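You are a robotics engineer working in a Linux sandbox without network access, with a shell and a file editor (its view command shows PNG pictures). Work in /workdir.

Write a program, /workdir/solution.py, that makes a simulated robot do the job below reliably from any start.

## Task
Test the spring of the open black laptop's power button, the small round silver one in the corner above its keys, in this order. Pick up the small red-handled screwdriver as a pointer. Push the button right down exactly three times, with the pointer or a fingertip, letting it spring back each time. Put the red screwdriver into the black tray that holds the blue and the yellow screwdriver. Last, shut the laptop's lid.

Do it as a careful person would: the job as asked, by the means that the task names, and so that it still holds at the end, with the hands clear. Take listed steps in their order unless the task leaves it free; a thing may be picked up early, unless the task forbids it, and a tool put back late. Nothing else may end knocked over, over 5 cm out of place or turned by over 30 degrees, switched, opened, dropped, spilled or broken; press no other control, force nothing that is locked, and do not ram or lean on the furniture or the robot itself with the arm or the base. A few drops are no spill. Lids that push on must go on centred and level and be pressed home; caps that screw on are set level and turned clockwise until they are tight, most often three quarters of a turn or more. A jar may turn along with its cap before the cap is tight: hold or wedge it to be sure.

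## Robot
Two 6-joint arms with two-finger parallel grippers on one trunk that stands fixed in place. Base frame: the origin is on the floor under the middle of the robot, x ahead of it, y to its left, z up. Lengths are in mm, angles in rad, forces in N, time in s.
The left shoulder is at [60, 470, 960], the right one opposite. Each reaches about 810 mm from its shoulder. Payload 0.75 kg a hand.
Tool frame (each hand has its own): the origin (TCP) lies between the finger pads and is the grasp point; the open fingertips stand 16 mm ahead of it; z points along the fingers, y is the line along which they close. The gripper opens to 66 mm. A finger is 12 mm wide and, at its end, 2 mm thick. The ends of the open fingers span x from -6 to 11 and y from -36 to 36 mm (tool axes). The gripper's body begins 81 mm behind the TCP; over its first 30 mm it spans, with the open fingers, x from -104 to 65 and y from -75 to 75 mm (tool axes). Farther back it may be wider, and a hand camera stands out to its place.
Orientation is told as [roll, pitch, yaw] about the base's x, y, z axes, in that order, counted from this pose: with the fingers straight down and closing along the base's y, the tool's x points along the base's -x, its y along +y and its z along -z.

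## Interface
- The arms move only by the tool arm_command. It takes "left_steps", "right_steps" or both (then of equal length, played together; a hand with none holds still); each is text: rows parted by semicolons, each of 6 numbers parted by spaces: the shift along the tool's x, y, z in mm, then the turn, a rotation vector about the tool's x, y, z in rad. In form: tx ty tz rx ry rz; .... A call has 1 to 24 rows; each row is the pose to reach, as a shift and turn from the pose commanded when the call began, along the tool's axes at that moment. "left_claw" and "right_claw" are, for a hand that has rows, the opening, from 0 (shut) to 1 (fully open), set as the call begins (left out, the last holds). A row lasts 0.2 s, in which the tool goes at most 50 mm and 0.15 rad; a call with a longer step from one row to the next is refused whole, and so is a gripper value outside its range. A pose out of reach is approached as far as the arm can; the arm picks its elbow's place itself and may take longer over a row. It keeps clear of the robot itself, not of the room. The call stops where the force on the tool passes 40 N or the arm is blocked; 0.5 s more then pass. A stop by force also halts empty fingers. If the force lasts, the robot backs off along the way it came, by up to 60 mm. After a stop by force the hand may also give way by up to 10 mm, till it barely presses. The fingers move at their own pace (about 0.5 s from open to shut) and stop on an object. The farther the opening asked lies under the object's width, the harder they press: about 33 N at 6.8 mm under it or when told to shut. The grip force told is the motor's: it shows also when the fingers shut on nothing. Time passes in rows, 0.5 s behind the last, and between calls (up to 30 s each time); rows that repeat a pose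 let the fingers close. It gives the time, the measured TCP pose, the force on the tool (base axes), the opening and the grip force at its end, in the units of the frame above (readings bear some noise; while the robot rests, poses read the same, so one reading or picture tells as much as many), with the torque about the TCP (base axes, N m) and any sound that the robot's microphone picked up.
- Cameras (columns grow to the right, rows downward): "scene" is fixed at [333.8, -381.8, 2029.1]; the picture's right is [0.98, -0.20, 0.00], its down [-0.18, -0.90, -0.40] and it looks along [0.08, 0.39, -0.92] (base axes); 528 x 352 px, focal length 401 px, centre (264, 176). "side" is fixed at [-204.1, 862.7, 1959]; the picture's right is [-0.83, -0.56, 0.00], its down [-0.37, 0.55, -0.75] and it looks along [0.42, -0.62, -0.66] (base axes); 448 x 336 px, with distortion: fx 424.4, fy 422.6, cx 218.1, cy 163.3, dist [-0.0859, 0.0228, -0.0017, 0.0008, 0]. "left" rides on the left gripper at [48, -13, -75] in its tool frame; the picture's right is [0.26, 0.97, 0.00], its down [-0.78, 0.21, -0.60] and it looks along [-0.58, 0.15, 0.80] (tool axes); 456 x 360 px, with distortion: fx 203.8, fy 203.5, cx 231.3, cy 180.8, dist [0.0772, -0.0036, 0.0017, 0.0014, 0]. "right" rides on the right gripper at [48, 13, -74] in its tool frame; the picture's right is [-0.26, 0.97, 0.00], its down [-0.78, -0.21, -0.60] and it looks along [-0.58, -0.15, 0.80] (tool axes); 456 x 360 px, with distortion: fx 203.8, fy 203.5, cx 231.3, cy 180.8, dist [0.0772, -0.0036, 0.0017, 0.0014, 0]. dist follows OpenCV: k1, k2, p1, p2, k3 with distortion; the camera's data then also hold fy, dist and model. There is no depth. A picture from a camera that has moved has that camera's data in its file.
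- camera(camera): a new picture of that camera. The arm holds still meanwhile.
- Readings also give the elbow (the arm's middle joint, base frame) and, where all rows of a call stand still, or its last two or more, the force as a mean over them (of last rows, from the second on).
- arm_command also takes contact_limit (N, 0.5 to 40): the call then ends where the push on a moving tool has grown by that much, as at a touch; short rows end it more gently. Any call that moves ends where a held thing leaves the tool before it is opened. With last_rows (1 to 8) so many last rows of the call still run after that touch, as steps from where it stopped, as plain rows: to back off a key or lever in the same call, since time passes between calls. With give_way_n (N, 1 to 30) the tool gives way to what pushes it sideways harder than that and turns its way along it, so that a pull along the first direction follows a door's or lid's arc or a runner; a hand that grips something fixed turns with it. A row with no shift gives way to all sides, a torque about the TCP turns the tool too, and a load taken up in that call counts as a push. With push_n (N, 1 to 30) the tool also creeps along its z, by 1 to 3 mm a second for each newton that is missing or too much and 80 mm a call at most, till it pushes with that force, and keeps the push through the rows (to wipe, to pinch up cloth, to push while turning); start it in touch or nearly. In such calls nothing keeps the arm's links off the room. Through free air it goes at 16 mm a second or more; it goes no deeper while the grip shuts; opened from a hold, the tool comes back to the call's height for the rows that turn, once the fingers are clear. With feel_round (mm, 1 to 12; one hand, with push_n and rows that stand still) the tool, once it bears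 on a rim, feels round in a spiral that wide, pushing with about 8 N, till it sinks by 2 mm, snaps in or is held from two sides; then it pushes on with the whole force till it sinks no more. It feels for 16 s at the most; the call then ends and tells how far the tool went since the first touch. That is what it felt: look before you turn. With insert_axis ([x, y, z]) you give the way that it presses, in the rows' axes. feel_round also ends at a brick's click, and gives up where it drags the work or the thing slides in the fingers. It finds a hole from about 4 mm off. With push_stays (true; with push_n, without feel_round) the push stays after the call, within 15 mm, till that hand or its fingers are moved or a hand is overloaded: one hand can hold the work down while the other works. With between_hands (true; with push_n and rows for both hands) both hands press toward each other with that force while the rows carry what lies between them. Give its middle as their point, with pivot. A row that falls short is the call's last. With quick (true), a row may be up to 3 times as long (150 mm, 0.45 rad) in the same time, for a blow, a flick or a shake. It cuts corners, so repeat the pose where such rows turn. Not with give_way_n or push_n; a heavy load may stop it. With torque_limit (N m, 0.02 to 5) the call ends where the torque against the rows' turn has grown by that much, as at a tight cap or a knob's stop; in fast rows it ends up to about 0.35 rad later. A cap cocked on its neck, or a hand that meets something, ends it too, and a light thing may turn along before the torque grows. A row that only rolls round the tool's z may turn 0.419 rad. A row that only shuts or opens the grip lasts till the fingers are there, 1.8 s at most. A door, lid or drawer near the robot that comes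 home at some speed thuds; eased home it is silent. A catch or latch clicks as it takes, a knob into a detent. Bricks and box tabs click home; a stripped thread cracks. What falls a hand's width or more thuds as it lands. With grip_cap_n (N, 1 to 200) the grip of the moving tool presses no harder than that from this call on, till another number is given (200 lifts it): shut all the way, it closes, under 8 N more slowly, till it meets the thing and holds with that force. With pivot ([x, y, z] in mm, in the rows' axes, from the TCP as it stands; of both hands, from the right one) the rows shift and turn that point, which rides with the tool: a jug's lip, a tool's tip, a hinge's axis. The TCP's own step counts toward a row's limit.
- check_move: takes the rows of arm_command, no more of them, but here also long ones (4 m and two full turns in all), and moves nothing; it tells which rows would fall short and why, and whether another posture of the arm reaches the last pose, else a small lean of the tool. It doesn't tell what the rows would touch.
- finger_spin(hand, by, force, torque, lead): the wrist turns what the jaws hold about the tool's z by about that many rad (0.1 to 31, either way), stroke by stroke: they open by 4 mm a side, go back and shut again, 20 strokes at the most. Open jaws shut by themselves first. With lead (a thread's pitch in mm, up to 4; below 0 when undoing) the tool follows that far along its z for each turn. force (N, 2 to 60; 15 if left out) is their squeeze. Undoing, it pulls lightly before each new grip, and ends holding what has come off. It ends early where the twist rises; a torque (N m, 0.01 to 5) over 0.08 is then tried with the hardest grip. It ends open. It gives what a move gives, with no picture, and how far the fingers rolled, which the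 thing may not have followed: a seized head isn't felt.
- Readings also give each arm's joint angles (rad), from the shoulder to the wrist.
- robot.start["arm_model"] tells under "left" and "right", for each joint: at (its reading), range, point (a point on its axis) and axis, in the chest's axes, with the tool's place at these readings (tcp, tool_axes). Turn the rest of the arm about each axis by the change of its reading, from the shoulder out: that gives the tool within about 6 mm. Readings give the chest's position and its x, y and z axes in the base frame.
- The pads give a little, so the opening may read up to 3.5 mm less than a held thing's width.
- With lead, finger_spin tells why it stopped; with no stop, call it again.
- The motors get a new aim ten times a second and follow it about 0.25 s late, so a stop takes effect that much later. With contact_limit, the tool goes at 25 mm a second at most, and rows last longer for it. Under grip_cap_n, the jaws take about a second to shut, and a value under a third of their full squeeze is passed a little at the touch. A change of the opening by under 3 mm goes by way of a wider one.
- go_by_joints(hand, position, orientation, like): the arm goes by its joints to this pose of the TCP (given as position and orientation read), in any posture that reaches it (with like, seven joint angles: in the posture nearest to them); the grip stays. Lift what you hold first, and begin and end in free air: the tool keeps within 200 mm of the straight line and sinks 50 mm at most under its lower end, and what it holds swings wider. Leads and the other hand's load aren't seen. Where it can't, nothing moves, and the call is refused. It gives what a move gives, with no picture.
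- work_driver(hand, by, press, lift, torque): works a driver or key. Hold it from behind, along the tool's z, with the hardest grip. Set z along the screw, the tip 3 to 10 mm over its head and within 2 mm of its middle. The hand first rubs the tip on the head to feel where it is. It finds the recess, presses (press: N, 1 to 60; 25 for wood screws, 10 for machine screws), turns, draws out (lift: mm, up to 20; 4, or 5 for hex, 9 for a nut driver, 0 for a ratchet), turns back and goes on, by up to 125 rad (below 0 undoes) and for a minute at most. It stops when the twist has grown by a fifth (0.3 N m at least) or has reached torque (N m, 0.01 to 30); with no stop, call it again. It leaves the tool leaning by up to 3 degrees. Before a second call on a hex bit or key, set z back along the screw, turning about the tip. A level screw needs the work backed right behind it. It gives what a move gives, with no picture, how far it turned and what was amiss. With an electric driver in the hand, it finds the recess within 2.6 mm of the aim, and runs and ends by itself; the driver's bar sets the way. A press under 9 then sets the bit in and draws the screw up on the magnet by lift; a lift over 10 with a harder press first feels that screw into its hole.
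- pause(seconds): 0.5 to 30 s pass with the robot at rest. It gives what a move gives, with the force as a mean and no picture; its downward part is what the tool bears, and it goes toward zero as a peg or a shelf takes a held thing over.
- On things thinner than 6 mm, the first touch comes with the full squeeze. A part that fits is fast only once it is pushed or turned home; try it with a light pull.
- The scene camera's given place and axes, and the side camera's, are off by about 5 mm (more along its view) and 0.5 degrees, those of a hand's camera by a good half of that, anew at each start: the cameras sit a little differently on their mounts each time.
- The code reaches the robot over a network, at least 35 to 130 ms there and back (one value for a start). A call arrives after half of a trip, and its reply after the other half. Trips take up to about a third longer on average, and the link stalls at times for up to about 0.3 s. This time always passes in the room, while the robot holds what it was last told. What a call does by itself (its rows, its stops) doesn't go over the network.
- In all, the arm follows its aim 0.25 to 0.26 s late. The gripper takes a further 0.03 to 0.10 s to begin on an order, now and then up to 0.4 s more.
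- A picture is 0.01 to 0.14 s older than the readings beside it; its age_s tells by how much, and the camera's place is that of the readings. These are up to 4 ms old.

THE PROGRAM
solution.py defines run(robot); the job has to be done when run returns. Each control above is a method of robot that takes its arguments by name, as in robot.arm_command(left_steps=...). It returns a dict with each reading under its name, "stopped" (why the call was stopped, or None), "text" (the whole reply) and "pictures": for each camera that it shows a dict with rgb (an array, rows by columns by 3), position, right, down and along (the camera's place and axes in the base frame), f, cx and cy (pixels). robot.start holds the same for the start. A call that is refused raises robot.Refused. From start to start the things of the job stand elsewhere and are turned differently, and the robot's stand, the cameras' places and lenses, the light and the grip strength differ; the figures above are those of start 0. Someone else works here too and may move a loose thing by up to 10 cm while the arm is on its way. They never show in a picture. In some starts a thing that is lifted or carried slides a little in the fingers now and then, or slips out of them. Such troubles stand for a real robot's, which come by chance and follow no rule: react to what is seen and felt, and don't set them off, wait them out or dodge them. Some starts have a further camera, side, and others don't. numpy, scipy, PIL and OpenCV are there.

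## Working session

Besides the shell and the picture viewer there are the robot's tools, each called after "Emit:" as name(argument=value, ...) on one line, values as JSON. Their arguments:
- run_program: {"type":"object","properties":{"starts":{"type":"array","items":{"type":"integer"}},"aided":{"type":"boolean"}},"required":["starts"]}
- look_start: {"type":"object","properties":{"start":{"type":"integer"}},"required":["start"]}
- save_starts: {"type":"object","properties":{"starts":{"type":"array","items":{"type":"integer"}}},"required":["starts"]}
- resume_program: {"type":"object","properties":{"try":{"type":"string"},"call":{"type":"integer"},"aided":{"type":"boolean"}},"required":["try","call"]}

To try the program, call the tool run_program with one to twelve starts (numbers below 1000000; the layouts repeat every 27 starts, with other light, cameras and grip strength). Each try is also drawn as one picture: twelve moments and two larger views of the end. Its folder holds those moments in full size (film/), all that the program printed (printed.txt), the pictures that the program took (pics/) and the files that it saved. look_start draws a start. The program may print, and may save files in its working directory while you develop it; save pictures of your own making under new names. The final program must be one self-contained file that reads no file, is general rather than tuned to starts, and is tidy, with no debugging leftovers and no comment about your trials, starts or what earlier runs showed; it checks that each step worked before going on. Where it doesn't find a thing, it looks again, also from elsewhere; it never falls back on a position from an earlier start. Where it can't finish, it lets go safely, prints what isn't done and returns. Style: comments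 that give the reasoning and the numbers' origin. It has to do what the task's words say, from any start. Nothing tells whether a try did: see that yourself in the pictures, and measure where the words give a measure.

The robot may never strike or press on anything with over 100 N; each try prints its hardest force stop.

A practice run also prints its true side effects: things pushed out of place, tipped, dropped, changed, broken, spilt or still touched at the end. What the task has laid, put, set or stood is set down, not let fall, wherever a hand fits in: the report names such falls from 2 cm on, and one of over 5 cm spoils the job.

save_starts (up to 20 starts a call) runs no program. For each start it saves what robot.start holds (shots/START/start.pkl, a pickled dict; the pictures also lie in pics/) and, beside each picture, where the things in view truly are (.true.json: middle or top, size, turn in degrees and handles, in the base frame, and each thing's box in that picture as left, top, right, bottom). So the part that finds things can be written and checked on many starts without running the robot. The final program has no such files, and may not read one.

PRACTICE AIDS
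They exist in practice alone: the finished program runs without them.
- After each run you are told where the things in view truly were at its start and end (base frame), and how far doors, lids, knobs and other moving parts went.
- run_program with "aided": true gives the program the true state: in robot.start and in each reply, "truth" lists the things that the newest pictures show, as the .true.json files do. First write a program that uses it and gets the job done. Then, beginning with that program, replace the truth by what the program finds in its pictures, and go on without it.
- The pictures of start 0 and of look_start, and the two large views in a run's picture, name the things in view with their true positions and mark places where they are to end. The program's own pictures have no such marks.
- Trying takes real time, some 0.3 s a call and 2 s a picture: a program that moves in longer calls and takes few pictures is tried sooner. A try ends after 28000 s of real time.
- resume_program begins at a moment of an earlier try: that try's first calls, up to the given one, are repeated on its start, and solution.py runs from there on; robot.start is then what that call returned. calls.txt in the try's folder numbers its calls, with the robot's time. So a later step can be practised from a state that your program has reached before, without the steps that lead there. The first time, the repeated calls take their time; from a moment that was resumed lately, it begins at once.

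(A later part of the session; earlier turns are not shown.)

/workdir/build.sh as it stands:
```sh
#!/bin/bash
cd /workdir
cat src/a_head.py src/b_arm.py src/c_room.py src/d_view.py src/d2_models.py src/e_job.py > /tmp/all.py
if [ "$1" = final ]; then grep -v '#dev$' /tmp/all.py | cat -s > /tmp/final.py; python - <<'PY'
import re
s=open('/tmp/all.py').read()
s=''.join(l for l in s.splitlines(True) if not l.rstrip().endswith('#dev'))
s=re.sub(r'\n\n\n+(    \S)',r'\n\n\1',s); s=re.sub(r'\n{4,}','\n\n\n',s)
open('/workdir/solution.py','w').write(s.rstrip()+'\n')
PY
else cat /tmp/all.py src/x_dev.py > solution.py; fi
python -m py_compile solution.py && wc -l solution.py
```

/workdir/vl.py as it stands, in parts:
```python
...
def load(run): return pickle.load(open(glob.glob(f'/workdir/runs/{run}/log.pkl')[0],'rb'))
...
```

```bash
cd /workdir && sed -n 275,475p src/e_job.py; ls runs | tail -30; cat src/a_head.py | head -60
```

```text
        The screwdriver seems to shift a little with each posture; so that the hand does not
        waver at the edge of its reach, the `present` grip is favoured.
        """
        arm, plans, slope = self.right, [], lean(self.driver)
        hopeful = not slope and (present is None or present.fit)
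        upright = itertools.product([GRIP_STATION], (0, 5, -5, 10), (0, 6, -6, 12, -12),
                                    (0, 12, -12)) if hopeful else ()
        slanted = itertools.product((20, 45, 75), range(-36, 37, 9), range(-27, 28, 9),
                                    (0, 20, -20, 35, -35, 180, 160, -160, 145, -145))
        for fit, choices in ((True, upright), (False, slanted)):
            for choice in choices:
                station, pitch, roll, skew = choice
                tool = self.driver @ grip_frame(station, *np.radians([pitch, roll, skew]))
                if not (arm.reaches(tool) and arm.reaches(backed(tool, 30))):
                    continue
                askew = min(abs(skew), 180 - abs(skew))
                for gap in (WIDE_GAP, NARROW_GAP) if askew < 15 else [WIDE_GAP]:
                    # Raised a little, for what the screwdriver lies on is no obstacle.
                    clear = min(self.clearance(shifted(backed(tool, way), 6 * UP), gap)
                                for way in (0, 50, 100))
                    # In degrees of tilt; a lack of room weighs most, as it ends in a knock.
                    cost = (abs(pitch - slope) / (1 if fit else 3) + abs(roll) + askew / 2
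                            + 2 * (WIDE_GAP - gap) + 5 * max(0, 6 - clear)
                            + max(0, arm.stretch(tool) - REACH + 10)
                            + 10 * angle_between(tool, arm.tool)
                            - 10 * (present is not None and choice == present.choice))
                    if clear > 1 or not fit:
                        plans.append((cost, Grip(tool, gap, fit, choice)))
                        plans[-1] += ((station, pitch, roll, skew, gap, clear),)  #dev
            if plans:
                note("   grip", fit, min(plans, key=lambda plan: plan[0])[2])  #dev
                return min(plans, key=lambda plan: plan[0])[1]
        raise Trouble("the red screwdriver is out of reach")

    def grasp(self):
        """Home in on the screwdriver and take hold of it. Whether the grip is for the job."""
        arm, grip, settled = self.right, self.plan_grip(), False

        def plan(distance):
            # From afar the open fingers leave the camera a freer view.
            return backed(grip.tool, distance), FULL_GAP if distance > 60 else grip.gap

        def see(view, distance):
            nonlocal grip, settled
            driver = self.locate(view, DRIVER, self.driver, 4 + 0.1 * distance)
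            if driver is None:
                driver, score = search(view, DRIVER, self.driver)
                note("   search", score, driver[:3, 3])  #dev
                if score < DRIVER.enough:
                    return False
            self.driver = resting(view, driver, self.driver)
            if distance > 60 and tray_distance(apply(driver, driver_outline()), self.tray) < 60:
                self.see_tray(view, distance)
            grip, settled = self.plan_grip(grip if settled else None), True
            return True

        # The narrow opening leaves 4 mm on either side of the handle, hence the last tolerance.
        if not self.home_in(((100, 20), (30, 8), (12, 3)), plan, see):
            self.draw_back(arm)
            return False
        arm.move(backed(grip.tool, 5), step=5)
        # The fingers shut while they bear lightly on the bench, so that they take the handle
        # below its middle. The bench is met within 3 mm of the plan; if not, the handle
        # is propped up on something, and the fingers go no deeper.
        arm.touch_down(arm.tool[2, 3] - grip.tool[2, 3] + 3)
        note("down", state(arm, grip.tool))  #dev
        arm.ease()
        arm.set_gap(0)
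        note("shut", state(arm, grip.tool))  #dev
        # The pads may give by 3.5 mm on the 12.6 mm handle.
        if not 9 < arm.gap < 15:
            self.let_go(grip.gap)
            return False
        # The shutting fingers have squared the screwdriver up between their pads.
        x, _, z = apply(inverse(arm.tool), self.driver[:3, 3])
        along = unit(self.driver[:3, 0] @ arm.tool[:3, :3] * (1, 0, 1))
        self.held = pose((x, 0, z), np.column_stack([along, Y_AXIS, np.cross(along, Y_AXIS)]))
        arm.holding = True
        return grip.fit

    def let_go(self, gap):
        """Open the fingers where they are and draw them straight up."""
        arm = self.right
        arm.holding = False
        arm.ease()
        arm.set_gap(gap)
        arm.lift(12)
        arm.move(arm.within_reach(shifted(arm.tool, 55 * UP)))

    def fetch(self):
        """Carry the screwdriver to where an upright grip has reach and room.

        It goes low over the bench, or, where that way is barred, high enough to clear the tray.
        """
        arm, choices = self.right, []
        veers = np.radians(range(-180, 180, 15))
        for rise, way, veer in itertools.product((6, TRAY_HEIGHT + 15), range(30, 310, 15), veers):
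            start, shift = shifted(arm.tool, rise * UP), way * turn(z=veer) @ arm.inward(arm.tool)
            if not arm.reaches(shifted(start, shift)):
                continue
            on_the_way = min(self.clearance(shifted(start, share * shift), arm.gap, self.held)
                             for share in np.arange(25, way, 15) / way)
            lain = shifted(levelled(self.driver, DRIVER.middle), shift)
            ends = apply(lain, driver_outline())
            room = min(tray_distance(ends, self.tray), laptop_distance(ends, self.laptop))
            short = arm.stretch(lain @ grip_frame(GRIP_STATION)) - REACH
            # The bench is sure to come as near as the tray's middle; farther out, it is cluttered.
            astray = 5 * max(0, self.tray[0, 3] - apply(lain, DRIVER.middle)[0]) + max(0, shift[0])
            cost = (2 * max(0, short + 30) + 3 * max(0, 50 - room) + 10 * max(0, 10 - on_the_way)
                    + astray + way / 5 + rise / 3 + max(0, -shift[0]) / 10)
            choices.append((cost, rise, shift))
        if not choices:
            raise Trouble("the red screwdriver cannot be fetched to a better place")
        _, rise, shift = min(choices, key=lambda choice: choice[0])
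        note("fetch", rise, shift, _)  #dev
        arm.lift(rise)
        arm.move(shifted(arm.tool, shift), step=10)
        # It may have lain on something as high as the tray.
        if not arm.touch_down(rise + TRAY_HEIGHT + 10):
            raise Setback("the red screwdriver finds nothing to lie on")
        self.driver = shifted(self.driver, shift)
        self.let_go(WIDE_GAP)

    def pick_up(self):
        """Get a grip that is fit for the job, and see that the screwdriver comes up with it."""
        arm = self.right
        for _ in range(8):
            self.driver = self.find(DRIVER, self.driver)
            if laptop_distance(apply(self.driver, [DRIVER.middle]), self.laptop) < 0:
                self.driver = shifted(self.driver, (DECK_Z - BENCH_Z) * UP)
            if self.grasp():
                arm.lift(15)
                self.see_held(self.picture("right"), SHIFTS_IN_HAND[1:])
                return
            if arm.holding:
                self.fetch()
        raise Trouble("the red screwdriver could not be picked up")

    def plan_laying(self, place):
        """The tool pose that lays the screwdriver down along a place's x, its middle on the origin.

        It may point either way, and lies as level and is held as upright as the reach allows.
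        """
        arm, half, plans = self.right, DRIVER_LENGTH / 2, []
        for yaw, pitch, roll in itertools.product((0, 180), range(-20, 21, 4), range(-20, 21, 10)):
            a, b, c = np.radians([yaw, pitch, roll])
            lain = pose((0, 0, half * abs(np.sin(b))), turn(z=a) @ turn(y=b) @ turn(x=c))
            tool = place @ lain @ pose((-half, 0, 0)) @ inverse(self.held)
            if arm.reaches(tool) and arm.reaches(shifted(tool, 55 * UP)):
                clear = self.clearance(shifted(tool, 6 * UP), NARROW_GAP)
                # Pitch weighs most: the raised end falls when the fingers open.
                cost = (3 * abs(pitch) + abs(roll) + 3 * max(0, 12 - clear)
                        + 10 * angle_between(tool, arm.tool))
                plans.append((cost, tool))
                plans[-1] += ((yaw, pitch, roll, clear),)  #dev
        if not plans:
            raise Trouble("the place for the red screwdriver is out of reach")
        note("   laying", min(plans, key=lambda plan: plan[0])[2])  #dev
        return min(plans, key=lambda plan: plan[0])[1]

    def lower(self, tool):
        """From just above this tool pose, lower the screwdriver till it bears."""
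        arm = self.right
        arm.move(shifted(tool, 7 * UP), step=5)
        arm.touch_down(30)
        note("down", state(arm, tool))  #dev

    def put_back(self):
        """Lay the screwdriver down where it was picked up."""
        tool = self.plan_laying(self.driver @ pose((DRIVER_LENGTH / 2, 0, 0)))
        self.travel(self.right, shifted(tool, 55 * UP))
        self.lower(tool)
        self.let_go(NARROW_GAP)

    # -- the button -----------------------------------------------------------
    def plan_pointer(self, laptop, distance, loyalty=0.0):
        """Tool axes, in the laptop's frame, for pressing with the screwdriver's cap.

        The button lies 16 mm from the lid, so the hand comes in aslant from the front right,
        from `distance` away. `loyalty` is the weight given to staying near the present posture.
        """
        arm, plans = self.right, []
        attitudes = itertools.product(range(40, 86, 3), range(25, 41, 3), range(-50, 1, 5))
        for azimuth, dip, roll in attitudes:
            axes = pointer_axes(*np.radians([azimuth, dip, roll]))
            tool = pointing(laptop[:3, :3] @ axes, self.held, apply(laptop, BUTTON_TOP * UP))
            vantage = standing_off(shifted(tool, 10 * UP), distance)
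            joints = arm.solve(vantage)
            tools = vantage, shifted(tool, 15 * UP), shifted(tool, -15 * UP)
            if not all(arm.reaches(t, joints) for t in tools):
                continue
            room = self.pointer_room(tool, laptop)
            aslant = 90 - lean(tool @ self.held)
            leeway = np.min([arm.leeway(t, joints)[3:] for t in tools], axis=0)
            # Room counts most. An upright pointer leaves the keys in sight, steep fingers
            # show the camera more of the deck, and the wrist needs leeway for corrections.
            cost = (2.5 * max(0, 10 - room) + 0.7 * max(0, 13 - room) + 0.25 * aslant - 0.15 * dip
                    + np.maximum(0, (0.4, 0.15, 0.3) - leeway) @ (15, 20, 15)
                    + loyalty * np.abs(joints - arm.joints).max())
            plans.append((cost, axes))
            plans[-1] += ((azimuth, dip, roll, room),)  #dev
040_start311
041_start305
042_start305
043_start0
043_start416
044_start408
044_start412
044_start414
044_start415
044_start418
045_start409
045_start412
045_start415
045_start418
045_start439
046_start412
046_start418
046_start439
047_start513
047_start514
047_start515
047_start516
047_start517
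047_start518
047_start519
047_start520
047_start521
047_start522
047_start523
047_start524
"""Test a laptop's power button with a screwdriver, stow the screwdriver, shut the lid.

Things are found by fitting models of their edges and colours to the pictures. The fixed
cameras give their rough places. The arms' readings are some degrees off, so the right hand
then homes in by its own camera, which sees the thing and the fingers together.

The right hand takes the red screwdriver, presses the button with its cap till three clicks
are heard, and lays it into the tray. The left hand pushes the lid down from behind.

Lengths are in mm, forces in N and angles in rad, unless degrees are named.
"""

import contextlib
import itertools
from collections import namedtuple

import cv2
import numpy as np
from scipy.spatial.transform import Rotation

# ----------------------------------------------------------------------------
# Sizes of the things, measured in close pictures of them
# ----------------------------------------------------------------------------
BENCH_Z = 880.0
# The underside of the lamp that hangs over the bench's front edge.
LAMP_Z = 1500.0

# Screwdriver frame: origin in the middle of the cap's end face, x toward the tip.
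DRIVER_LENGTH = 154.0
DRIVER_RADIUS, CAP_RADIUS, SHAFT_RADIUS = 6.3, 5.9, 1.6
CAP_END, BAND_START, BAND_END, NOSE_END = 12.2, 50.3, 89.0, 97.0

# Tray frame: origin on the bench under its middle, x along its length.
TRAY_HALF = np.array([93.0, 58.0])
TRAY_WALL, TRAY_FLOOR, TRAY_HEIGHT = 4.0, 4.0, 39.0

# Laptop frame: origin on the deck under the button's middle, x toward the lid, y along
# the hinge to the left.
DECK_Z = 905.0
DECK_X, DECK_Y = (-200.0, 24.0), (-31.0, 276.0)
BUTTON_RADIUS, BUTTON_TOP = 6.1, 2.0
KEY_PITCH = 19.05
HINGE = np.array([18.4, 0.0, 5.0])
LID_LENGTH, LID_FRONT, LID_BACK = 220.0, -2.0, 6.0
LID_OPEN = np.radians(85.3)
# In the lid's frame, see lid_frame().
LID_BOX = (-LID_LENGTH, DECK_Y[0], LID_FRONT), (0, DECK_Y[1], LID_BACK)
SCREEN_CORNER = np.array([-14.2, -20.2, LID_FRONT])

X_AXIS, Y_AXIS, UP = np.eye(3)


class Trouble(Exception):
    """A step cannot be finished."""


class Setback(Trouble):
    """A step has gone wrong in a way that a fresh start may mend."""
```

```bash
cd /workdir && ls runs/047_start513 runs/047_start519; cat runs/047_start513/printed.txt; head -c 1500 runs/047_start513/calls.txt; echo; grep -n -i "click" runs/047_start513/calls.txt | cut -c1-400; grep -n -i "click" runs/047_start519/calls.txt | cut -c1-400; cat src/x_dev.py; cat t61.py; cat dev/click5.py | tail -80
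```

```text
runs/047_start513:
calls.txt
film
film.png
pics
printed.txt
solution.py

runs/047_start519:
calls.txt
film
film.png
pics
printed.txt
solution.py
Not done: 3 presses of the button (4 heard)
1 0.1 s camera
2 0.4 s camera
3 0.5 s camera
4 18.9 s camera
5 19.0 s camera
6 29.2 s camera
7 29.3 s camera
8 40.0 s arm_command
9 40.1 s camera
10 43.1 s camera
11 43.2 s camera
12 50.7 s arm_command
13 52.1 s arm_command
14 52.1 s camera
15 55.9 s arm_command
16 55.9 s camera
17 57.7 s arm_command
18 57.8 s camera
19 59.7 s arm_command
20 59.8 s camera
21 61.8 s arm_command
22 63.1 s arm_command
23 64.5 s arm_command
24 66.1 s arm_command
25 67.6 s arm_command
26 69.4 s arm_command
27 70.8 s arm_command
28 70.9 s camera
29 71.4 s camera
30 71.5 s camera
31 82.3 s arm_command
32 84.1 s arm_command
33 84.2 s camera
34 89.8 s arm_command
35 89.8 s camera
36 95.1 s arm_command
37 95.2 s camera
38 100.2 s arm_command
39 100.2 s camera
40 105.4 s arm_command
41 105.5 s camera
42 110.7 s arm_command
43 110.7 s camera
44 115.5 s arm_command
45 115.5 s camera
46 121.4 s arm_command
47 121.5 s camera
48 125.9 s arm_command
49 126.0 s camera
50 130.9 s arm_command
51 132.1 s arm_command
52 132.2 s camera
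53 137.9 s arm_command
54 139.0 s arm_command
55 139.1 s camera
56 144.8 s arm_command
57 146.0 s arm_command
58 147.4 s arm_command
59 148.6 s arm_command
60 150.9 s arm_command
61 155.7 s arm_command
62 160.3 s arm_command
63 163.3 s arm_command
64 163.4 s camera
65 166.2 s arm_command
66 166.3 s camera
67 169.2 s arm_command
68 169.3 s camera
69 171.7 s arm_command
70 171.8 s camera
71 174.7 s arm_command
72 174.7 s camera
73 176.6 s arm_command
74 176.7 s camera
75 179.1 s arm_co


import pickle, traceback
np.set_printoptions(precision=1, suppress=True, linewidth=200)
LOG = []
def fmt(v):
    if isinstance(v, (float, np.floating)): return "%.2f" % v
    if isinstance(v, tuple): return "(" + " ".join(map(fmt, v)) + ")"
    return str(v)
def note(*a):
    with open("notes.txt", "a") as f: print("[%d]" % (len(LOG) - 1), *map(fmt, a), file=f)
def keep(tag, **data):
    LOG[-1][2].setdefault("kept", []).append((tag, data))
def state(arm, goal):
    r = arm.link.reading
    return "t=%.0f at %s err %s ang %.1f qerr %s bias %s F %s gap %.1f" % (r["clock"], arm.tool[:3, 3], arm.tool[:3, 3] - goal[:3, 3], np.degrees(angle_between(arm.tool, goal)),
        np.round(1000 * wrap(arm.joints - arm.solve(goal))).astype(int), np.round(1000 * arm.bias).astype(int), r[arm.side + "_force"], arm.gap)
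class Spy:
    def __init__(s, robot):
        s.robot, s.start, s.Refused = robot, robot.start, robot.Refused
        LOG.append(("start", {}, dict(robot.start)))
    def __getattr__(s, name):
        def call(**kw):
            j = s.__dict__.get("job")
            if j: LOG[-1][2]["snap"] = dict({k: getattr(j, k) for k in ("laptop", "tray", "driver", "held", "lane", "presses", "lid_angle", "overlap", "mount_error")},
                arms={a.side: (a.aim.copy(), a.bias.copy(), a.holding) for a in (j.left, j.right)})
            o = getattr(s.robot, name)(**kw)
            LOG.append((name, kw, dict(o)))
            extra = [l for l in o["text"].splitlines() if l.startswith("heard") or "reach" in l]
            if o.get("stopped") or extra: note("   !!", o.get("stopped"), extra)
            return o
        return call
import glob,re
import numpy as np
rows=[]
for f in sorted(glob.glob('runs/0[23]*/notes.txt')):
    L=open(f).read().splitlines()
    for i,l in enumerate(L):
        m=re.match(r'\[(\d+)\]\s+stroke \[(.*)\] (\S+) (\d+)',l)
        if m:
            prev=L[i-1]
            n=prev.count('click') if '!!' in prev and prev.startswith('[%s]'%m.group(1)) else 0
            rows.append((f.split('/')[1],int(m.group(1)),float(m.group(3)),n))
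F=np.array([r[2] for r in rows]);N=np.array([r[3] for r in rows])
print(len(rows))
for lo,hi in ((-5,1),(1,1.5),(1.5,2),(2,2.5),(2.5,3),(3,3.5),(3.5,4),(4,9)):
    s=(F>=lo)&(F<hi); print(lo,hi,s.sum(),[int((N[s]==k).sum()) for k in range(4)])
print([r for r in rows if r[3]>1])

def experiment(job, height):
    arm=job.right; seen=job.laptop
    rng=np.random.default_rng(1)
    def cap(): return apply(inverse(seen), cap_lowest(arm.tool @ job.held)) - BUTTON_TOP * UP
    def see():
        nonlocal seen
        l=job.locate(job.look(),LAPTOP,seen,4,may_have_moved=False)
        if l is not None: seen=l
        return l is not None
    axes=arm.tool[:3,:3].copy(); first=job.held[2,0]
    out=open("strokes.txt","a")
    for k in range(N):
        if k%8==0:
            if not see(): print("lost"); break
            if job.pointer_room(shifted(arm.tool,-cap()[2]*UP),seen)<1 or abs(job.held[2,0]-first)>0.26: break
        if k%8==0 or np.linalg.norm(cap()[:2]-(-0.5,-0.7))>2.5:
            arm.move(pointing(axes,job.held,apply(seen,(-0.5,-0.7,BUTTON_TOP+10))),step=10)
        c0=cap(); n=job.link.clicks; h0=arm.held_up()
        if arm.held_up()<-8: arm.stroke(arm.held_up()+4,step=30)
        arm.stroke(arm.held_up()-cap()[2]-5,leap=5-3.5/arm.stiffness); h1=arm.held_up(); n1=job.link.clicks-n; c1=cap()
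        arm.lift(12,step=60); n3=job.link.clicks-n-n1
        print(k,3.5,0,*np.round(c0,1),round(h0,1),n1,n3,round(h1*arm.stiffness,2),*np.round(c1,1),round(57.3*(job.held[2,0]-first),1),round(arm.stiffness,2),file=out,flush=True)
        del LOG[1:-1]
    job.draw_back(arm,100)
    job.segments+=1
    if job.segments>=SEGMENTS: raise Done()
    raise Setback("again")
class Done(Exception): pass
Job.press=experiment; Job.segments=0; PRESSES=10**6
def run(robot):
    robot=Spy(robot); job=Job(robot); robot.job=job
    try: job.run()
    except Done: pass
    except Exception: traceback.print_exc(file=__import__("sys").stdout)
N=96; SEGMENTS=3
```

```bash
cd /workdir && ls runs/044_start408; grep -n -B6 -A8 "click" runs/044_start408/notes.txt | cut -c1-220 | head -90; cat mkresume.py; sed -n 44,62p runs/047_start519/calls.txt
```

```text
calls.txt
film
film.png
log.pkl
notes.txt
pics
printed.txt
solution.py
101-[71]    off 2.72
102-[72] homing 0 t=192 at [455.9 -58.4 938.6] err [ 0.2 -0.  -0.8] ang 0.6 qerr [ -2   4  -4 -12   5  19] bias [ 0  1 -9 -5 10  8] F [-10.2, -9.4, 1.9] gap 11.2
103-[73]    held 0.53 [37.7  0.9  2.5] [0.1 0.8] [53. 53. 53.]
104-[73]    locate the laptop 0.48 [467.2 -76.5 896.7] [-3.6 -0.2  3.1]
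105-[73]    cap [0.7 0.2 9.5]
106-[73]    off 1.77
107:[74]    !! None ['heard: click']
108-[74]    stroke [456.9 -57.4 929.4] 2.04 1
109-[74] pressed 1 [1.4 1.4 0.4]
110-[75] lifted 1 [ 2.4  2.3 13. ]
111-[76] homing 0 t=202 at [453.8 -58.7 942.5] err [-0.7  0.5  1.5] ang 0.3 qerr [  1  -3   1  12  -1 -14] bias [  0   2 -10 -10  10  14] F [11.5, 11.7, -6.3] gap 11.2
112-[77]    held 0.52 [37.4  0.7  1.6] [0.3 2. ] [52. 52. 52.]
113-[77]    locate the laptop 0.51 [467.1 -76.6 896.9] [-3.6 -0.3  3.1]
114-[77]    cap [-1.  -0.7 13.9]
115-[77]    off 0.94
116:[78]    !! None ['heard: click']
117-[78]    stroke [453.2 -60.4 928.5] 3.11 2
118-[78] pressed 2 [-2.1 -1.7 -0.2]
119-[79] lifted 2 [-2.1 -2.4 11.3]
120-[79] homing 0 t=211 at [452.9 -60.5 939.9] err [-1.5 -1.8 -0.6] ang 0.0 qerr [ -1  -4   9   8   3 -12] bias [  0   2 -10 -10  10  14] F [6.4, 7.0, -7.7] gap 11.2
121-[80]    held 0.53 [37.3  0.6  0.6] [0.5 3.4] [53. 53. 53.]
122-[80]    locate the laptop 0.50 [467.  -76.6 896.8] [-3.6 -0.3  3.1]
123-[80]    cap [-2.3 -3.1 11.8]
124-[80]    off 3.04
125-[81] homing 0 t=218 at [454.3 -58.2 939.5] err [-0.3 -0.2 -0.4] ang 0.3 qerr [ -1   2  -3 -15  -1  15] bias [ 0  1 -9 -4 10  8] F [-10.8, -10.6, 1.1] gap 11.2
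126-[82]    held 0.53 [37.1  0.8  0.6] [0.5 3.5] [53. 53. 53.]
127-[82]    locate the laptop 0.50 [467.3 -76.5 896.9] [-3.6 -0.3  3. ]
128-[82]    cap [-1.3 -0.8 11.5]
129-[82]    off 0.84
130:[83]    !! None ['heard: click']
131-[83]    stroke [455.  -57.  928.2] 1.97 3
132-[83] pressed 3 [-0.8  0.6  0.4]
133:[84]    !! None ['heard: click']
134-[84] lifted 4 [ 1.3  1.1 13.1]
135-[86]    laying (0 0 0 16.07)
136-[86] travel right 3 -11.80 [ 438.  -251.1  992.1]
137-[89] homing 100 t=239 at [ 438.  -253.6  990. ] err [ 0.  -2.5 -2.1] ang 0.7 qerr [-3  4  3 -7  3  7] bias [ 1  2 -9  3  7  2] F [-13.0, -8.6, -3.8] gap 11.2
138-[90]    held 0.49 [36.7 -0.4 -0.6] [0.3 5.2] [49. 52. 52.]
139-[90]    locate the tray 0.53 [ 475.1 -249.2  882.1] [-0.3 -2.  16.2]
140-[90]    laying (0 0 0 14.53)
141-[90]    off 6.46
# usage: mkresume.py RUN CALL script.py : solution.py = dev build + restored job + script
import sys,pickle,glob,subprocess,numpy as np
run,call,script=sys.argv[1],int(sys.argv[2]),sys.argv[3]
L=pickle.load(open(f'/workdir/runs/{run}/log.pkl','rb'))
snap=L[call][2]['snap']; reading={}
for n,kw,o in L[:call+1]: reading.update({k:v for k,v in o.items() if k not in('pictures','kept','snap','truth','text')})
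cams=list(L[0][2]['pictures'])
subprocess.run('./build.sh',shell=True,check=True)
np.set_printoptions(precision=8,threshold=99999)
with open('/workdir/solution.py','a') as f:
    f.write('\narray=np.array\nSNAP=%r\nREADING=%r\nCAMS=%r\n'%(snap,reading,cams))
    f.write('''
np.set_printoptions(precision=1, suppress=True, linewidth=200)
def restored(robot):
    for k,v in READING.items(): robot.start.setdefault(k,v)
    robot=Spy(robot); job=Job(robot); robot.job=job
    job.fixed_cameras=[c for c in ("scene","side") if c in CAMS]
    for k,v in SNAP.items():
        if k=="presses": job.link.clicks=v
        elif k!="arms": setattr(job,k,v)
    for a in (job.left,job.right): a.aim,a.bias,a.holding=SNAP["arms"][a.side]
    return job
''')
    f.write(open(script).read())
44 122.4 s camera
45 126.8 s arm_command
46 127.0 s camera
47 132.5 s arm_command
48 132.6 s camera
49 137.4 s arm_command
50 137.6 s camera
51 144.1 s arm_command
52 145.3 s arm_command
53 146.7 s arm_command
54 148.0 s arm_command
55 148.1 s camera
56 155.7 s arm_command
57 157.1 s arm_command
58 157.2 s camera
59 163.7 s arm_command
60 164.9 s arm_command
61 166.2 s arm_command
62 168.6 s arm_command
```

```bash
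cd /workdir && python - <<'E'
import pickle,glob
import numpy as np
for f in ['runs/044_start408/log.pkl']:
    try: L=pickle.load(open(f,'rb'))
    except Exception as e: print(e); continue
    for i,(n,kw,o) in enumerate(L):
        if 'text' in o and 'click' in o['text']:
            print(i,n,kw); print(o['text'][:1500]); print('---')
E
df -h /workdir | tail -1
```

```text
74 arm_command {'right_steps': '3.43982 2.62983 2.08738 -0.00587 0.00518 0.00315; 6.88205 5.28265 4.14142 -0.01174 0.01036 0.00630; 10.32645 7.95828 6.16197 -0.01762 0.01554 0.00945; 13.77276 10.65653 8.14891 -0.02349 0.02072 0.01260; 13.77276 10.65653 8.14891 -0.02349 0.02072 0.01260'}
clock: 199.4
left_position: [300.7, 470.6, 1157.7]
left_orientation: [0.0, 0.011, -0.002]
left_force: [-0.2, -0.2, 0.4]
left_torque: [0.01, 0.02, 0.01]
left_finger_gap: 66.0
left_gripper_force: 0.1
left_joint angles: [-0.003, -0.333, 0.0, 1.583, 0.0, 1.902, -0.003]
left_elbow: [18.0, 470.0, 1263.0]
right_position: [456.9, -57.4, 929.4]
right_orientation: [-0.82, -0.78, 2.1]
right_force: [-8.9, -9.1, 7.3]
right_torque: [0.07, -0.07, 0.08]
right_finger_gap: 11.2
right_gripper_force: 32.9
right_joint angles: [0.675, 0.408, 0.0, 1.829, 1.861, 0.393, -2.74]
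right_elbow: [195.0, -361.0, 1211.9]
right joints allow a turn about the tool's z of: [5.76, -0.349]
chest position: [-0.1, 0.0, 959.9]
chest axes: [[1.0, 0.0, 0.0001], [0.0, 1.0, 0.0], [-0.0001, 0.0, 1.0]]
heard: click
---
78 arm_command {'right_steps': '3.81097 2.92881 2.30878 -0.00660 0.00574 0.00360; 7.62449 5.88646 4.57624 -0.01320 0.01149 0.00721; 11.44019 8.87267 6.80218 -0.01979 0.01723 0.01081; 15.25776 11.88718 8.98640 -0.02639 0.02298 0.01441; 19.07684 14.92973 11.12871 -0.03299 0.02872 0.01802; 22.89709 18.00003 13.22891 -0.03959 0.03447 0.02162; 26.71817 21.09782 15.28682 -0.04618 0.04021 0.02522; 30.53973 24.22282 17.30225 -0.05278 0.04595 0.02883; 30.53973 24.22282 17.30225 -0.05278 0.04595 0.02883'}
clock: 209.9
left_position: [300.7, 470.6, 1157.7]
left_orientation: [0.0, 0.011, -0.002]
left_force: [-0.6, 0.5, -0.1]
left_torque: [0.0, -0.01, 0.04]
left_finger_gap: 66.0
left_gripper_force: 0.0
left_joint angles: [-0.003, -0.333, 0.0, 1.583, 0.0, 1.902, -0.003]
left_elbow: [18.0, 470.0, 1263.0]
right_position: [453.2, -60.4, 928.5]
right_orientation: [-0.827, -0.779, 2.113]
right_force: [-4.1, -2.5, 9.6]
right_torque: [-0.26, -0.12, -0.14]
right_finger_gap: 11.2
right_gripper_force: 32.7
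right_joint angles: [0.674, 0.398, 0.0, 1.854, 1.892, 0.405, -2.784]
right_elbow: [194.0, -362.8, 1213.1]
right joints allow a turn about the tool's z of: [5.76, -0.175]
chest position: [-0.1, 0.0, 959.9]
chest axes: [[1.0, 0.0, 0.0001], [0.0, 1.0, 0.0], [-0.0001, 0.0, 1.0]]
heard: click
---
83 arm_command {'right_steps': '3.51261 2.71953 2.16020 -0.00609 0.00526 0.00328; 7.02753 5.46365 4.28527 -0.01218 0.01052 0.00656; 10.54449 8.23214 6.37505 -0.01828 0.01578 0.00985; 14.06323 11.02480 8.42938 -0.02437 0.02105 0.01313; 14.06323 11.02480 8.42938 -0.02437 0.02105 0.01313'}
clock: 224.4
left_position: [300.7, 470.6, 1157.6]
left_orientation: [0.0, 0.011, -0.002]
left_force: [-0.5, -0.5, -1.0]
left_torque: [0.01, 0.0, 0.02]
left_finger_gap: 66.0
left_gripper_force: 0.1
left_joint angles: [-0.003, -0.333, 0.0, 1.583, 0.0, 1.902, -0.003]
left_elbow: [18.0, 470.0, 1263.0]
right_position: [455.0, -57.0, 928.2]
right_orientation: [-0.815, -0.77, 2.112]
right_force: [-8.5, -6.4, 6.3]
right_torque: [-0.12, -0.07, -0.2]
right_finger_gap: 11.2
right_gripper_force: 33.2
right_joint angles: [0.677, 0.408, 0.0, 1.829, 1.826, 0.398, -2.721]
right_elbow: [194.9, -361.0, 1212.0]
right joints allow a turn about the tool's z of: [5.76, -0.349]
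chest position: [-0.0, 0.0, 959.9]
chest axes: [[1.0, 0.0, 0.0], [0.0, 1.0, 0.0], [0.0, 0.0, 1.0]]
heard: click
---
84 arm_command {'right_steps': '-27.86662 -20.76108 -18.44206 0.04853 -0.04191 -0.02614; -27.86662 -20.76108 -18.44206 0.04853 -0.04191 -0.02614'}
clock: 225.3
left_position: [300.7, 470.6, 1157.6]
left_orientation: [0.0, 0.011, -0.002]
left_force: [0.2, -0.7, 0.0]
left_torque: [-0.02, -0.02, -0.01]
left_finger_gap: 66.0
left_gripper_force: 0.1
left_joint angles: [-0.003, -0.333, 0.0, 1.583, 0.0, 1.902, -0.003]
left_elbow: [18.0, 470.0, 1263.0]
right_position: [456.5, -56.0, 940.9]
right_orientation: [-0.854, -0.773, 2.136]
right_force: [9.8, 7.6, -5.7]
right_torque: [-0.27, -0.08, -0.14]
right_finger_gap: 11.2
right_gripper_force: 32.9
right_joint angles: [0.677, 0.387, 0.0, 1.827, 1.845, 0.396, -2.74]
right_elbow: [191.9, -364.1, 1214.9]
right joints allow a turn about the tool's z of: [5.76, -0.349]
chest position: [-0.0, 0.0, 959.9]
chest axes: [[1.0, 0.0, 0.0], [0.0, 1.0, 0.0], [0.0, 0.0, 1.0]]
heard: click
---
/dev/vda        252G  7.7G   74G  10% /
```

```bash
cd /workdir && ls runs/*/strokes.txt; cat t62.py; for f in runs/*/strokes.txt; do echo $f $(wc -l < $f); awk '{ if ($8+$9!=1) print }' $f | head -20; done; python t61.py
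```

```text
runs/039_start416/strokes.txt
runs/040_start0/strokes.txt
runs/040_start220/strokes.txt
runs/040_start302/strokes.txt
runs/040_start305/strokes.txt
runs/040_start309/strokes.txt
runs/040_start311/strokes.txt
runs/043_start0/strokes.txt
runs/043_start416/strokes.txt
import glob,sys,numpy as np
A=np.vstack([np.loadtxt(f,ndmin=2) for f in glob.glob('runs/%s/strokes.txt'%sys.argv[1])])
for st in np.unique(A[:,2]):
    s=A[:,2]==st; n=(A[s,7]+A[s,8]).astype(int)
    print(st,s.sum(),np.bincount(n,minlength=3),'F',np.percentile(A[s,9],[0,5,50,95,100]))
np.set_printoptions(suppress=True,linewidth=200)
print(A[(A[:,7]+A[:,8])!=1])
runs/039_start416/strokes.txt 115
2 3.5 14 -0.9 -1.0 18.4 -26.6 2 0 2.55 -1.6 -1.5 -2.0 1.1
34 3.5 20 -0.2 1.2 13.1 -24.2 2 0 2.69 -0.4 0.8 -1.7 14.4
40 3.5 11 -1.1 -0.8 10.4 -24.1 2 0 2.9 -1.3 -1.1 -1.2 16.4
41 3.5 20 -0.7 -0.4 11.2 -25.8 2 0 2.83 -1.8 -0.8 -1.5 16.4
48 3.5 20 0.7 1.2 13.8 -28.7 2 0 2.39 1.5 0.7 -1.3 18.0
55 3.5 20 0.3 -0.2 14.7 -23.2 2 0 3.1 -0.4 -1.4 -2.2 19.4
83 3.5 20 -0.5 1.2 12.1 -25.9 2 0 2.69 -0.7 0.5 -1.5 27.2
93 3.5 14 -0.4 -2.3 13.4 -26.8 2 0 2.63 -0.4 -3.1 -1.7 29.7
97 3.5 20 -1.0 1.1 7.8 -25.2 2 0 2.54 -0.1 0.4 -1.4 31.1
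104 3.5 20 0.3 -2.3 9.6 -26.4 2 0 2.96 -0.4 -4.2 -2.3 32.3
111 3.5 20 0.3 -0.6 12.0 -31.7 2 0 2.33 1.1 -1.3 -1.8 35.0
runs/040_start0/strokes.txt 80
63 3.5 4 1.3 -1.1 10.0 -29.4 2 0 2.74 1.2 -0.9 -2.0 2.7 0.21
75 3.5 4 -0.0 -0.5 11.2 -27.5 2 0 3.23 -0.1 -1.6 -1.4 3.7 0.21
runs/040_start220/strokes.txt 78
70 3.5 4 -1.4 -1.4 7.5 -28.2 4 0 1.85 -2.4 -1.9 -5.9 25.9 0.26
runs/040_start302/strokes.txt 80
runs/040_start305/strokes.txt 80
43 3.5 4 0.5 -1.6 13.7 -25.7 1 1 3.01 -0.5 -2.0 -1.7 19.8 0.29
runs/040_start309/strokes.txt 80
runs/040_start311/strokes.txt 60
27 3.5 2 1.5 -1.8 8.9 -28.0 2 0 2.09 2.3 -0.9 -1.1 28.6 0.21
45 3.5 4 -0.5 0.3 11.5 -30.2 1 1 4.0 -1.5 -1.9 -1.6 30.2 0.21
runs/043_start0/strokes.txt 120
10 3.5 0 1.2 0.8 11.1 -32.0 1 1 3.23 0.6 0.6 -0.9 0.6 0.21
51 3.5 0 0.6 1.1 11.5 -34.7 2 0 2.73 -0.6 2.0 -2.5 14.1 0.21
20 3.5 0 -0.6 -0.8 12.5 -32.6 2 0 2.47 -2.8 1.5 -3.2 10.6 0.21
21 3.5 0 -1.8 1.4 12.2 -32.1 2 0 2.67 -2.9 0.6 -3.9 10.6 0.21
23 3.5 0 -0.6 -2.3 6.3 -33.3 2 0 2.01 -1.0 -1.9 -5.2 10.6 0.21
runs/043_start416/strokes.txt 184
330
-5 1 5 [2, 3, 0, 0]
1 1.5 11 [1, 10, 0, 0]
1.5 2 59 [0, 59, 0, 0]
2 2.5 100 [1, 97, 2, 0]
2.5 3 84 [3, 81, 0, 0]
3 3.5 49 [1, 47, 1, 0]
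3.5 4 9 [0, 9, 0, 0]
4 9 12 [2, 10, 0, 0]
[('020_start0', 69, 2.2, 2), ('030_start220', 65, 3.33, 2), ('037_start416', 80, 2.25, 2)]
```

```bash
cd /workdir && cat dev/click3.py | head -50; grep -rn "click" start0/pics/*.json shots/0/pics/*.true.json 2>/dev/null | head -3; python - <<'E'
import json,glob
f=sorted(glob.glob('/workdir/shots/*/pics/*scene.true.json'))[0]
d=json.load(open(f))
print(json.dumps(d)[:3000])
E
```

```text
def run(robot):
    job=restored(robot); arm=job.right
    seen=job.laptop
    rng=np.random.default_rng(SEED)
    def cap(): return apply(inverse(seen), cap_lowest(arm.tool @ job.held)) - BUTTON_TOP * UP
    def see():
        nonlocal seen
        l=job.locate(job.look(),LAPTOP,seen,4)
        if l is not None: seen=l
        return l is not None
    axes=arm.tool[:3,:3].copy()
    out=open("strokes.txt","w")
    try:
        # the very same stroke as in the try
        n=job.link.clicks
        arm.stroke(arm.held_up()-H0-3.5/arm.stiffness,step=8); print("replay",job.link.clicks-n, arm.held_up()*arm.stiffness)
        arm.lift(12,step=60)
        for k in range(N):
            if k%5==0:
                if not see(): print("lost"); break
                if job.pointer_room(shifted(arm.tool,-cap()[2]*UP),seen)<0: print("no room"); break
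            if k%5==0 or np.linalg.norm(cap()[:2]-(-0.5,-0.7))>2.5:
                arm.move(pointing(axes,job.held,apply(seen,(-0.5,-0.7,BUTTON_TOP+12))),step=10)
            force,step=PLAN[k%len(PLAN)]
            c0=cap(); n=job.link.clicks; g0=job.held.copy(); h0=arm.held_up()
            arm.stroke(arm.held_up()-c0[2]-force/arm.stiffness,step=step); h1=arm.held_up(); n1=job.link.clicks-n; c1=cap()
            arm.lift(rng.uniform(10,18),step=60); n3=job.link.clicks-n-n1
            print(k,force,step,*np.round(c0,1),round(h0,1),n1,n3,round(h1*arm.stiffness,2),*np.round(c1,1),round(57.3*job.held[2,0],1),file=out,flush=True)
    except Exception: traceback.print_exc(file=__import__("sys").stdout)
SEED=1; H0=14.5; N=240
PLAN=[(3.5,8),(3.5,3),(3.5,14),(3.5,5),(2.5,8),(3.5,11),(3.5,20)]
{"time_s": 0.0, "things": [{"name": "precision screwdriver", "centre": [631.0, -293.0, 887.0], "size": [13.0, 154.0, 13.0], "yaw": -150.0, "tilt": 0, "foot_top_z": [880.0, 893.0], "box": [341, 273, 384, 318]}, {"name": "screwdriver tray", "top": [544.0, -124.0, 884.0], "size": [104.0, 174.0], "yaw": 95.0}, {"name": "laptop lid", "centre": [533.0, 200.0, 1017.0], "handles": [[525.0, 199.0, 1127.0]], "moves": "turns", "axis": [-0.06, 1.0, 0.0], "pivot": [540.0, 200.0, 910.0], "now": 85.3, "shut_open": [0.0, 120.0], "box": [271, 60, 307, 186]}, {"name": "edge connector strip", "centre": [498.0, 391.0, 881.0], "size": [31.0, 4.0, 2.0], "yaw": -114.0, "tilt": 0, "foot_top_z": [880.0, 882.0]}, {"name": "scrubbing brush", "centre": [497.0, 700.0, 922.0], "size": [163.0, 63.0, 84.0], "yaw": 0.0, "tilt": 0, "foot_top_z": [880.0, 964.0], "handles": [[487.0, 700.0, 955.0]], "box": [224, 21, 268, 39]}, {"name": "memory board", "centre": [589.0, 441.0, 881.0], "size": [36.0, 31.0, 2.0], "yaw": 2.0, "tilt":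 0, "foot_top_z": [880.0, 882.0], "box": [282, 80, 291, 88]}, {"name": "laptop", "centre": [434.0, 193.0, 894.0], "size": [310.0, 224.0, 22.0], "yaw": -86.0, "tilt": 0, "foot_top_z": [883.0, 905.0], "box": [211, 103, 305, 205]}, {"name": "plastic offcut", "centre": [453.0, -174.0, 922.0], "size": [22.0, 17.0, 5.0], "yaw": 40.0, "tilt": 0, "foot_top_z": [919.0, 924.0], "box": [285, 257, 294, 267]}, {"name": "coax socket", "centre": [638.0, 420.0, 885.0], "size": [22.0, 10.0, 11.0], "yaw": -76.0, "tilt": 0, "foot_top_z": [880.0, 891.0]}]}
```

```bash
cd /workdir && for d in runs/0[01]*; do [ -f $d/notes.txt ] && echo $d $(grep -c "heard: click" $d/notes.txt) $(grep -o "click" $d/notes.txt | wc -l) $(tail -1 $d/printed.txt | cut -c1-60); done | awk '$2!=0' | head -90; ls dev
```

```text
runs/012_start12 3 3
runs/012_start20 3 3
runs/012_start22 3 3
runs/012_start4 3 3
runs/012_start5 3 3
runs/013_start5 30 30 10 10 10 10 10 10 10 10 10 10 10 10 10 10 10 10 10 10 10 10
runs/014_start4 30 30 10 10 10 10 10 10 10 10 10 10 10 10 10 10 10 10 10 10 10 10
runs/016_start0 3 3 Not done: the red screwdriver into the tray; shutting the li
runs/016_start2 3 3 All done.
runs/016_start9 3 3 Not done: the red screwdriver into the tray; shutting the li
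runs/018_start16 3 3 All done.
runs/018_start3 3 3 All done.
runs/018_start5 3 3 All done.
runs/018_start9 3 3 All done.
cal1.py
click1.py
click2.py
click3.py
click4.py
click5.py
e1.py
e2.py
e3.py
e4.py
e5.py
e_job_aided.py
lib0.py
lib1.py
lid1.py
model.py
press1.py
slip1.py
```

```bash
cd /workdir && cat dev/click1.py dev/click2.py; cat runs/013_start5/printed.txt | tail -50 | cut -c1-200; grep -B3 -A1 "click" runs/012_start12/notes.txt | cut -c1-160; for d in runs/00*; do echo $d $(grep -c click $d/printed.txt); done | awk '$2!=0'
```

```text
def run(robot):
    job=restored(robot); arm=job.right; seen=job.laptop@pose(axes=turn(*np.radians([-3,-6.3,0])))
    rng=np.random.default_rng(1)
    def cap(): return apply(inverse(seen), cap_lowest(arm.tool @ job.held)) - BUTTON_TOP * UP
    def see():
        nonlocal seen
        l=job.locate(job.look(),LAPTOP,seen,3)
        if l is not None: seen=l
        return l is not None
    try:
        see()
        for k in range(64):
            extra,step=[(1,6),(2.5,6),(4,6),(8,6),(8,3),(8,12),(2.5,3),(2.5,12)][k%8]
            aim=rng.uniform(-4,3,2)
            arm.move(pointing(arm.tool[:3,:3],job.held,apply(seen,(*aim,BUTTON_TOP+10))),step=10)
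            if not see(): print("lost"); break
            c0=cap(); n=job.link.clicks
            arm.stroke(arm.held_up()-c0[2]-extra,step=step); h1=arm.held_up(); n1=job.link.clicks-n; c1=cap()
            if h1<7: arm.stroke(h1-8,step=5)
            h2=arm.held_up(); n2=job.link.clicks-n-n1; c2=cap()
            arm.lift(12,step=60); n3=job.link.clicks-n-n1-n2
            print("%2d extra %.1f step %2d from %s: clicks %d %d %d  held %.1f %.1f at %s %s grip %s"%(k,extra,step,c0,n1,n2,n3,h1,h2,c1,c2,job.held[:3,3]), "***" if n1+n2+n3!=1 else "")
    except Exception: traceback.print_exc(file=__import__("sys").stdout)
def experiment(job):
    arm=job.right; seen=job.laptop; axes=job.plan_pointer(seen); aim=np.array([0.,-0.5])
    def plan(distance):
        attitude = seen[:3, :3] @ axes if distance else arm.tool[:3, :3]
        return backed(pointing(attitude, job.held, apply(seen, (*aim, BUTTON_TOP + 10))), distance), None
    def see(view, distance):
        nonlocal seen
        l=job.locate(view,LAPTOP,seen,3+.08*distance)
        if l is not None: seen=l
        return l is not None
    def cap(): return apply(inverse(seen), cap_lowest(arm.tool @ job.held)) - BUTTON_TOP * UP
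    job.home_in([(110,30)],plan,see); axes=job.plan_pointer(seen,3.)
    job.home_in([(90, 15), (50, 9), (20, 5), (0, 2.5)],plan,see)
    k_=110e3/arm.lever**2; print("lever",arm.lever,"N/mm",k_)
    for k in range(30):
        force,step=[(2.5,4),(2.5,9),(3.5,4),(3.5,9),(4.5,4),(4.5,9)][k%6]
        c0=cap(); n=job.link.clicks; g0=job.held.copy()
        arm.stroke(arm.held_up()-c0[2]-force/k_,step=step); h1=arm.held_up(); n1=job.link.clicks-n; c1=cap()
        arm.lift(12,step=60); n3=job.link.clicks-n-n1; c2=cap()
        arm.move(plan(0)[0],step=10)
        if not see(job.look(),0): print("lost"); break
        print("%2d force %.1f step %2d from %s: clicks %d %d  push %.1f at %s lifted %s swing %.1f grip %s room %.1f"%(k,force,step,c0,n1,n3,h1*k_,c1,c2,57.3*(job.held[2,0]-g0[2,0]),job.held[:3,3],job.pointer_room(shifted(arm.tool,-cap()[2]*UP),seen)), "***" if n1+n3!=1 else "")
        if job.pointer_room(shifted(arm.tool,-cap()[2]*UP),seen)<1: break
    job.draw_back(arm,100)
def run(robot):
    robot=Spy(robot); job=Job(robot); robot.job=job
    try:
        job.laptop=job.find(LAPTOP); job.tray=job.find(TRAY)
        for _ in range(4):
            try: job.pick_up(); experiment(job); break
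            except Setback as s: print(s); job.draw_back(job.right)
    except Exception: traceback.print_exc(file=__import__("sys").stdout)
    pickle.dump([(n,k,{a:b for a,b in o.items() if a!='pictures'}) for n,k,o in LOG], open("log2.pkl", "wb"))
10 10 10 10 10 10 10 10 10 10 10 10 10 10 10 10 10 10 10 10 10 10 10 10 10 10 10 10 10 10
[29]    stroke 948.10 0.35 0 [-9.6, -10.1, 3.9]
[30]    stroke 945.40 0.51 0 [-8.5, -10.7, 3.3]
[31]    stroke 942.80 1.02 0 [-8.1, -10.2, 3.9]
[32]    !! None ['heard: click']
[32]    stroke 941.80 2.19 1 [-7.6, -9.7, 5.0]
--
[37]    stroke 948.30 -0.90 1 [-3.7, -3.1, 5.2]
[38]    stroke 945.90 -0.62 1 [-2.6, -2.6, 5.4]
[39]    stroke 943.60 1.42 1 [-3.1, -5.4, 2.4]
[40]    !! None ['heard: click']
[40]    stroke 941.80 1.67 2 [-4.0, -4.5, 5.3]
--
[45]    stroke 946.10 -0.57 2 [-3.7, -3.4, 2.7]
[46]    stroke 942.90 -0.91 2 [-6.5, -6.7, 3.2]
[47]    stroke 942.40 0.54 2 [-0.1, -0.5, 5.5]
[48]    !! None ['heard: click']
[48]    stroke 942.00 3.93 3 [-4.1, -6.5, 6.6]
runs/006_start36 3
runs/009_start9 5
```

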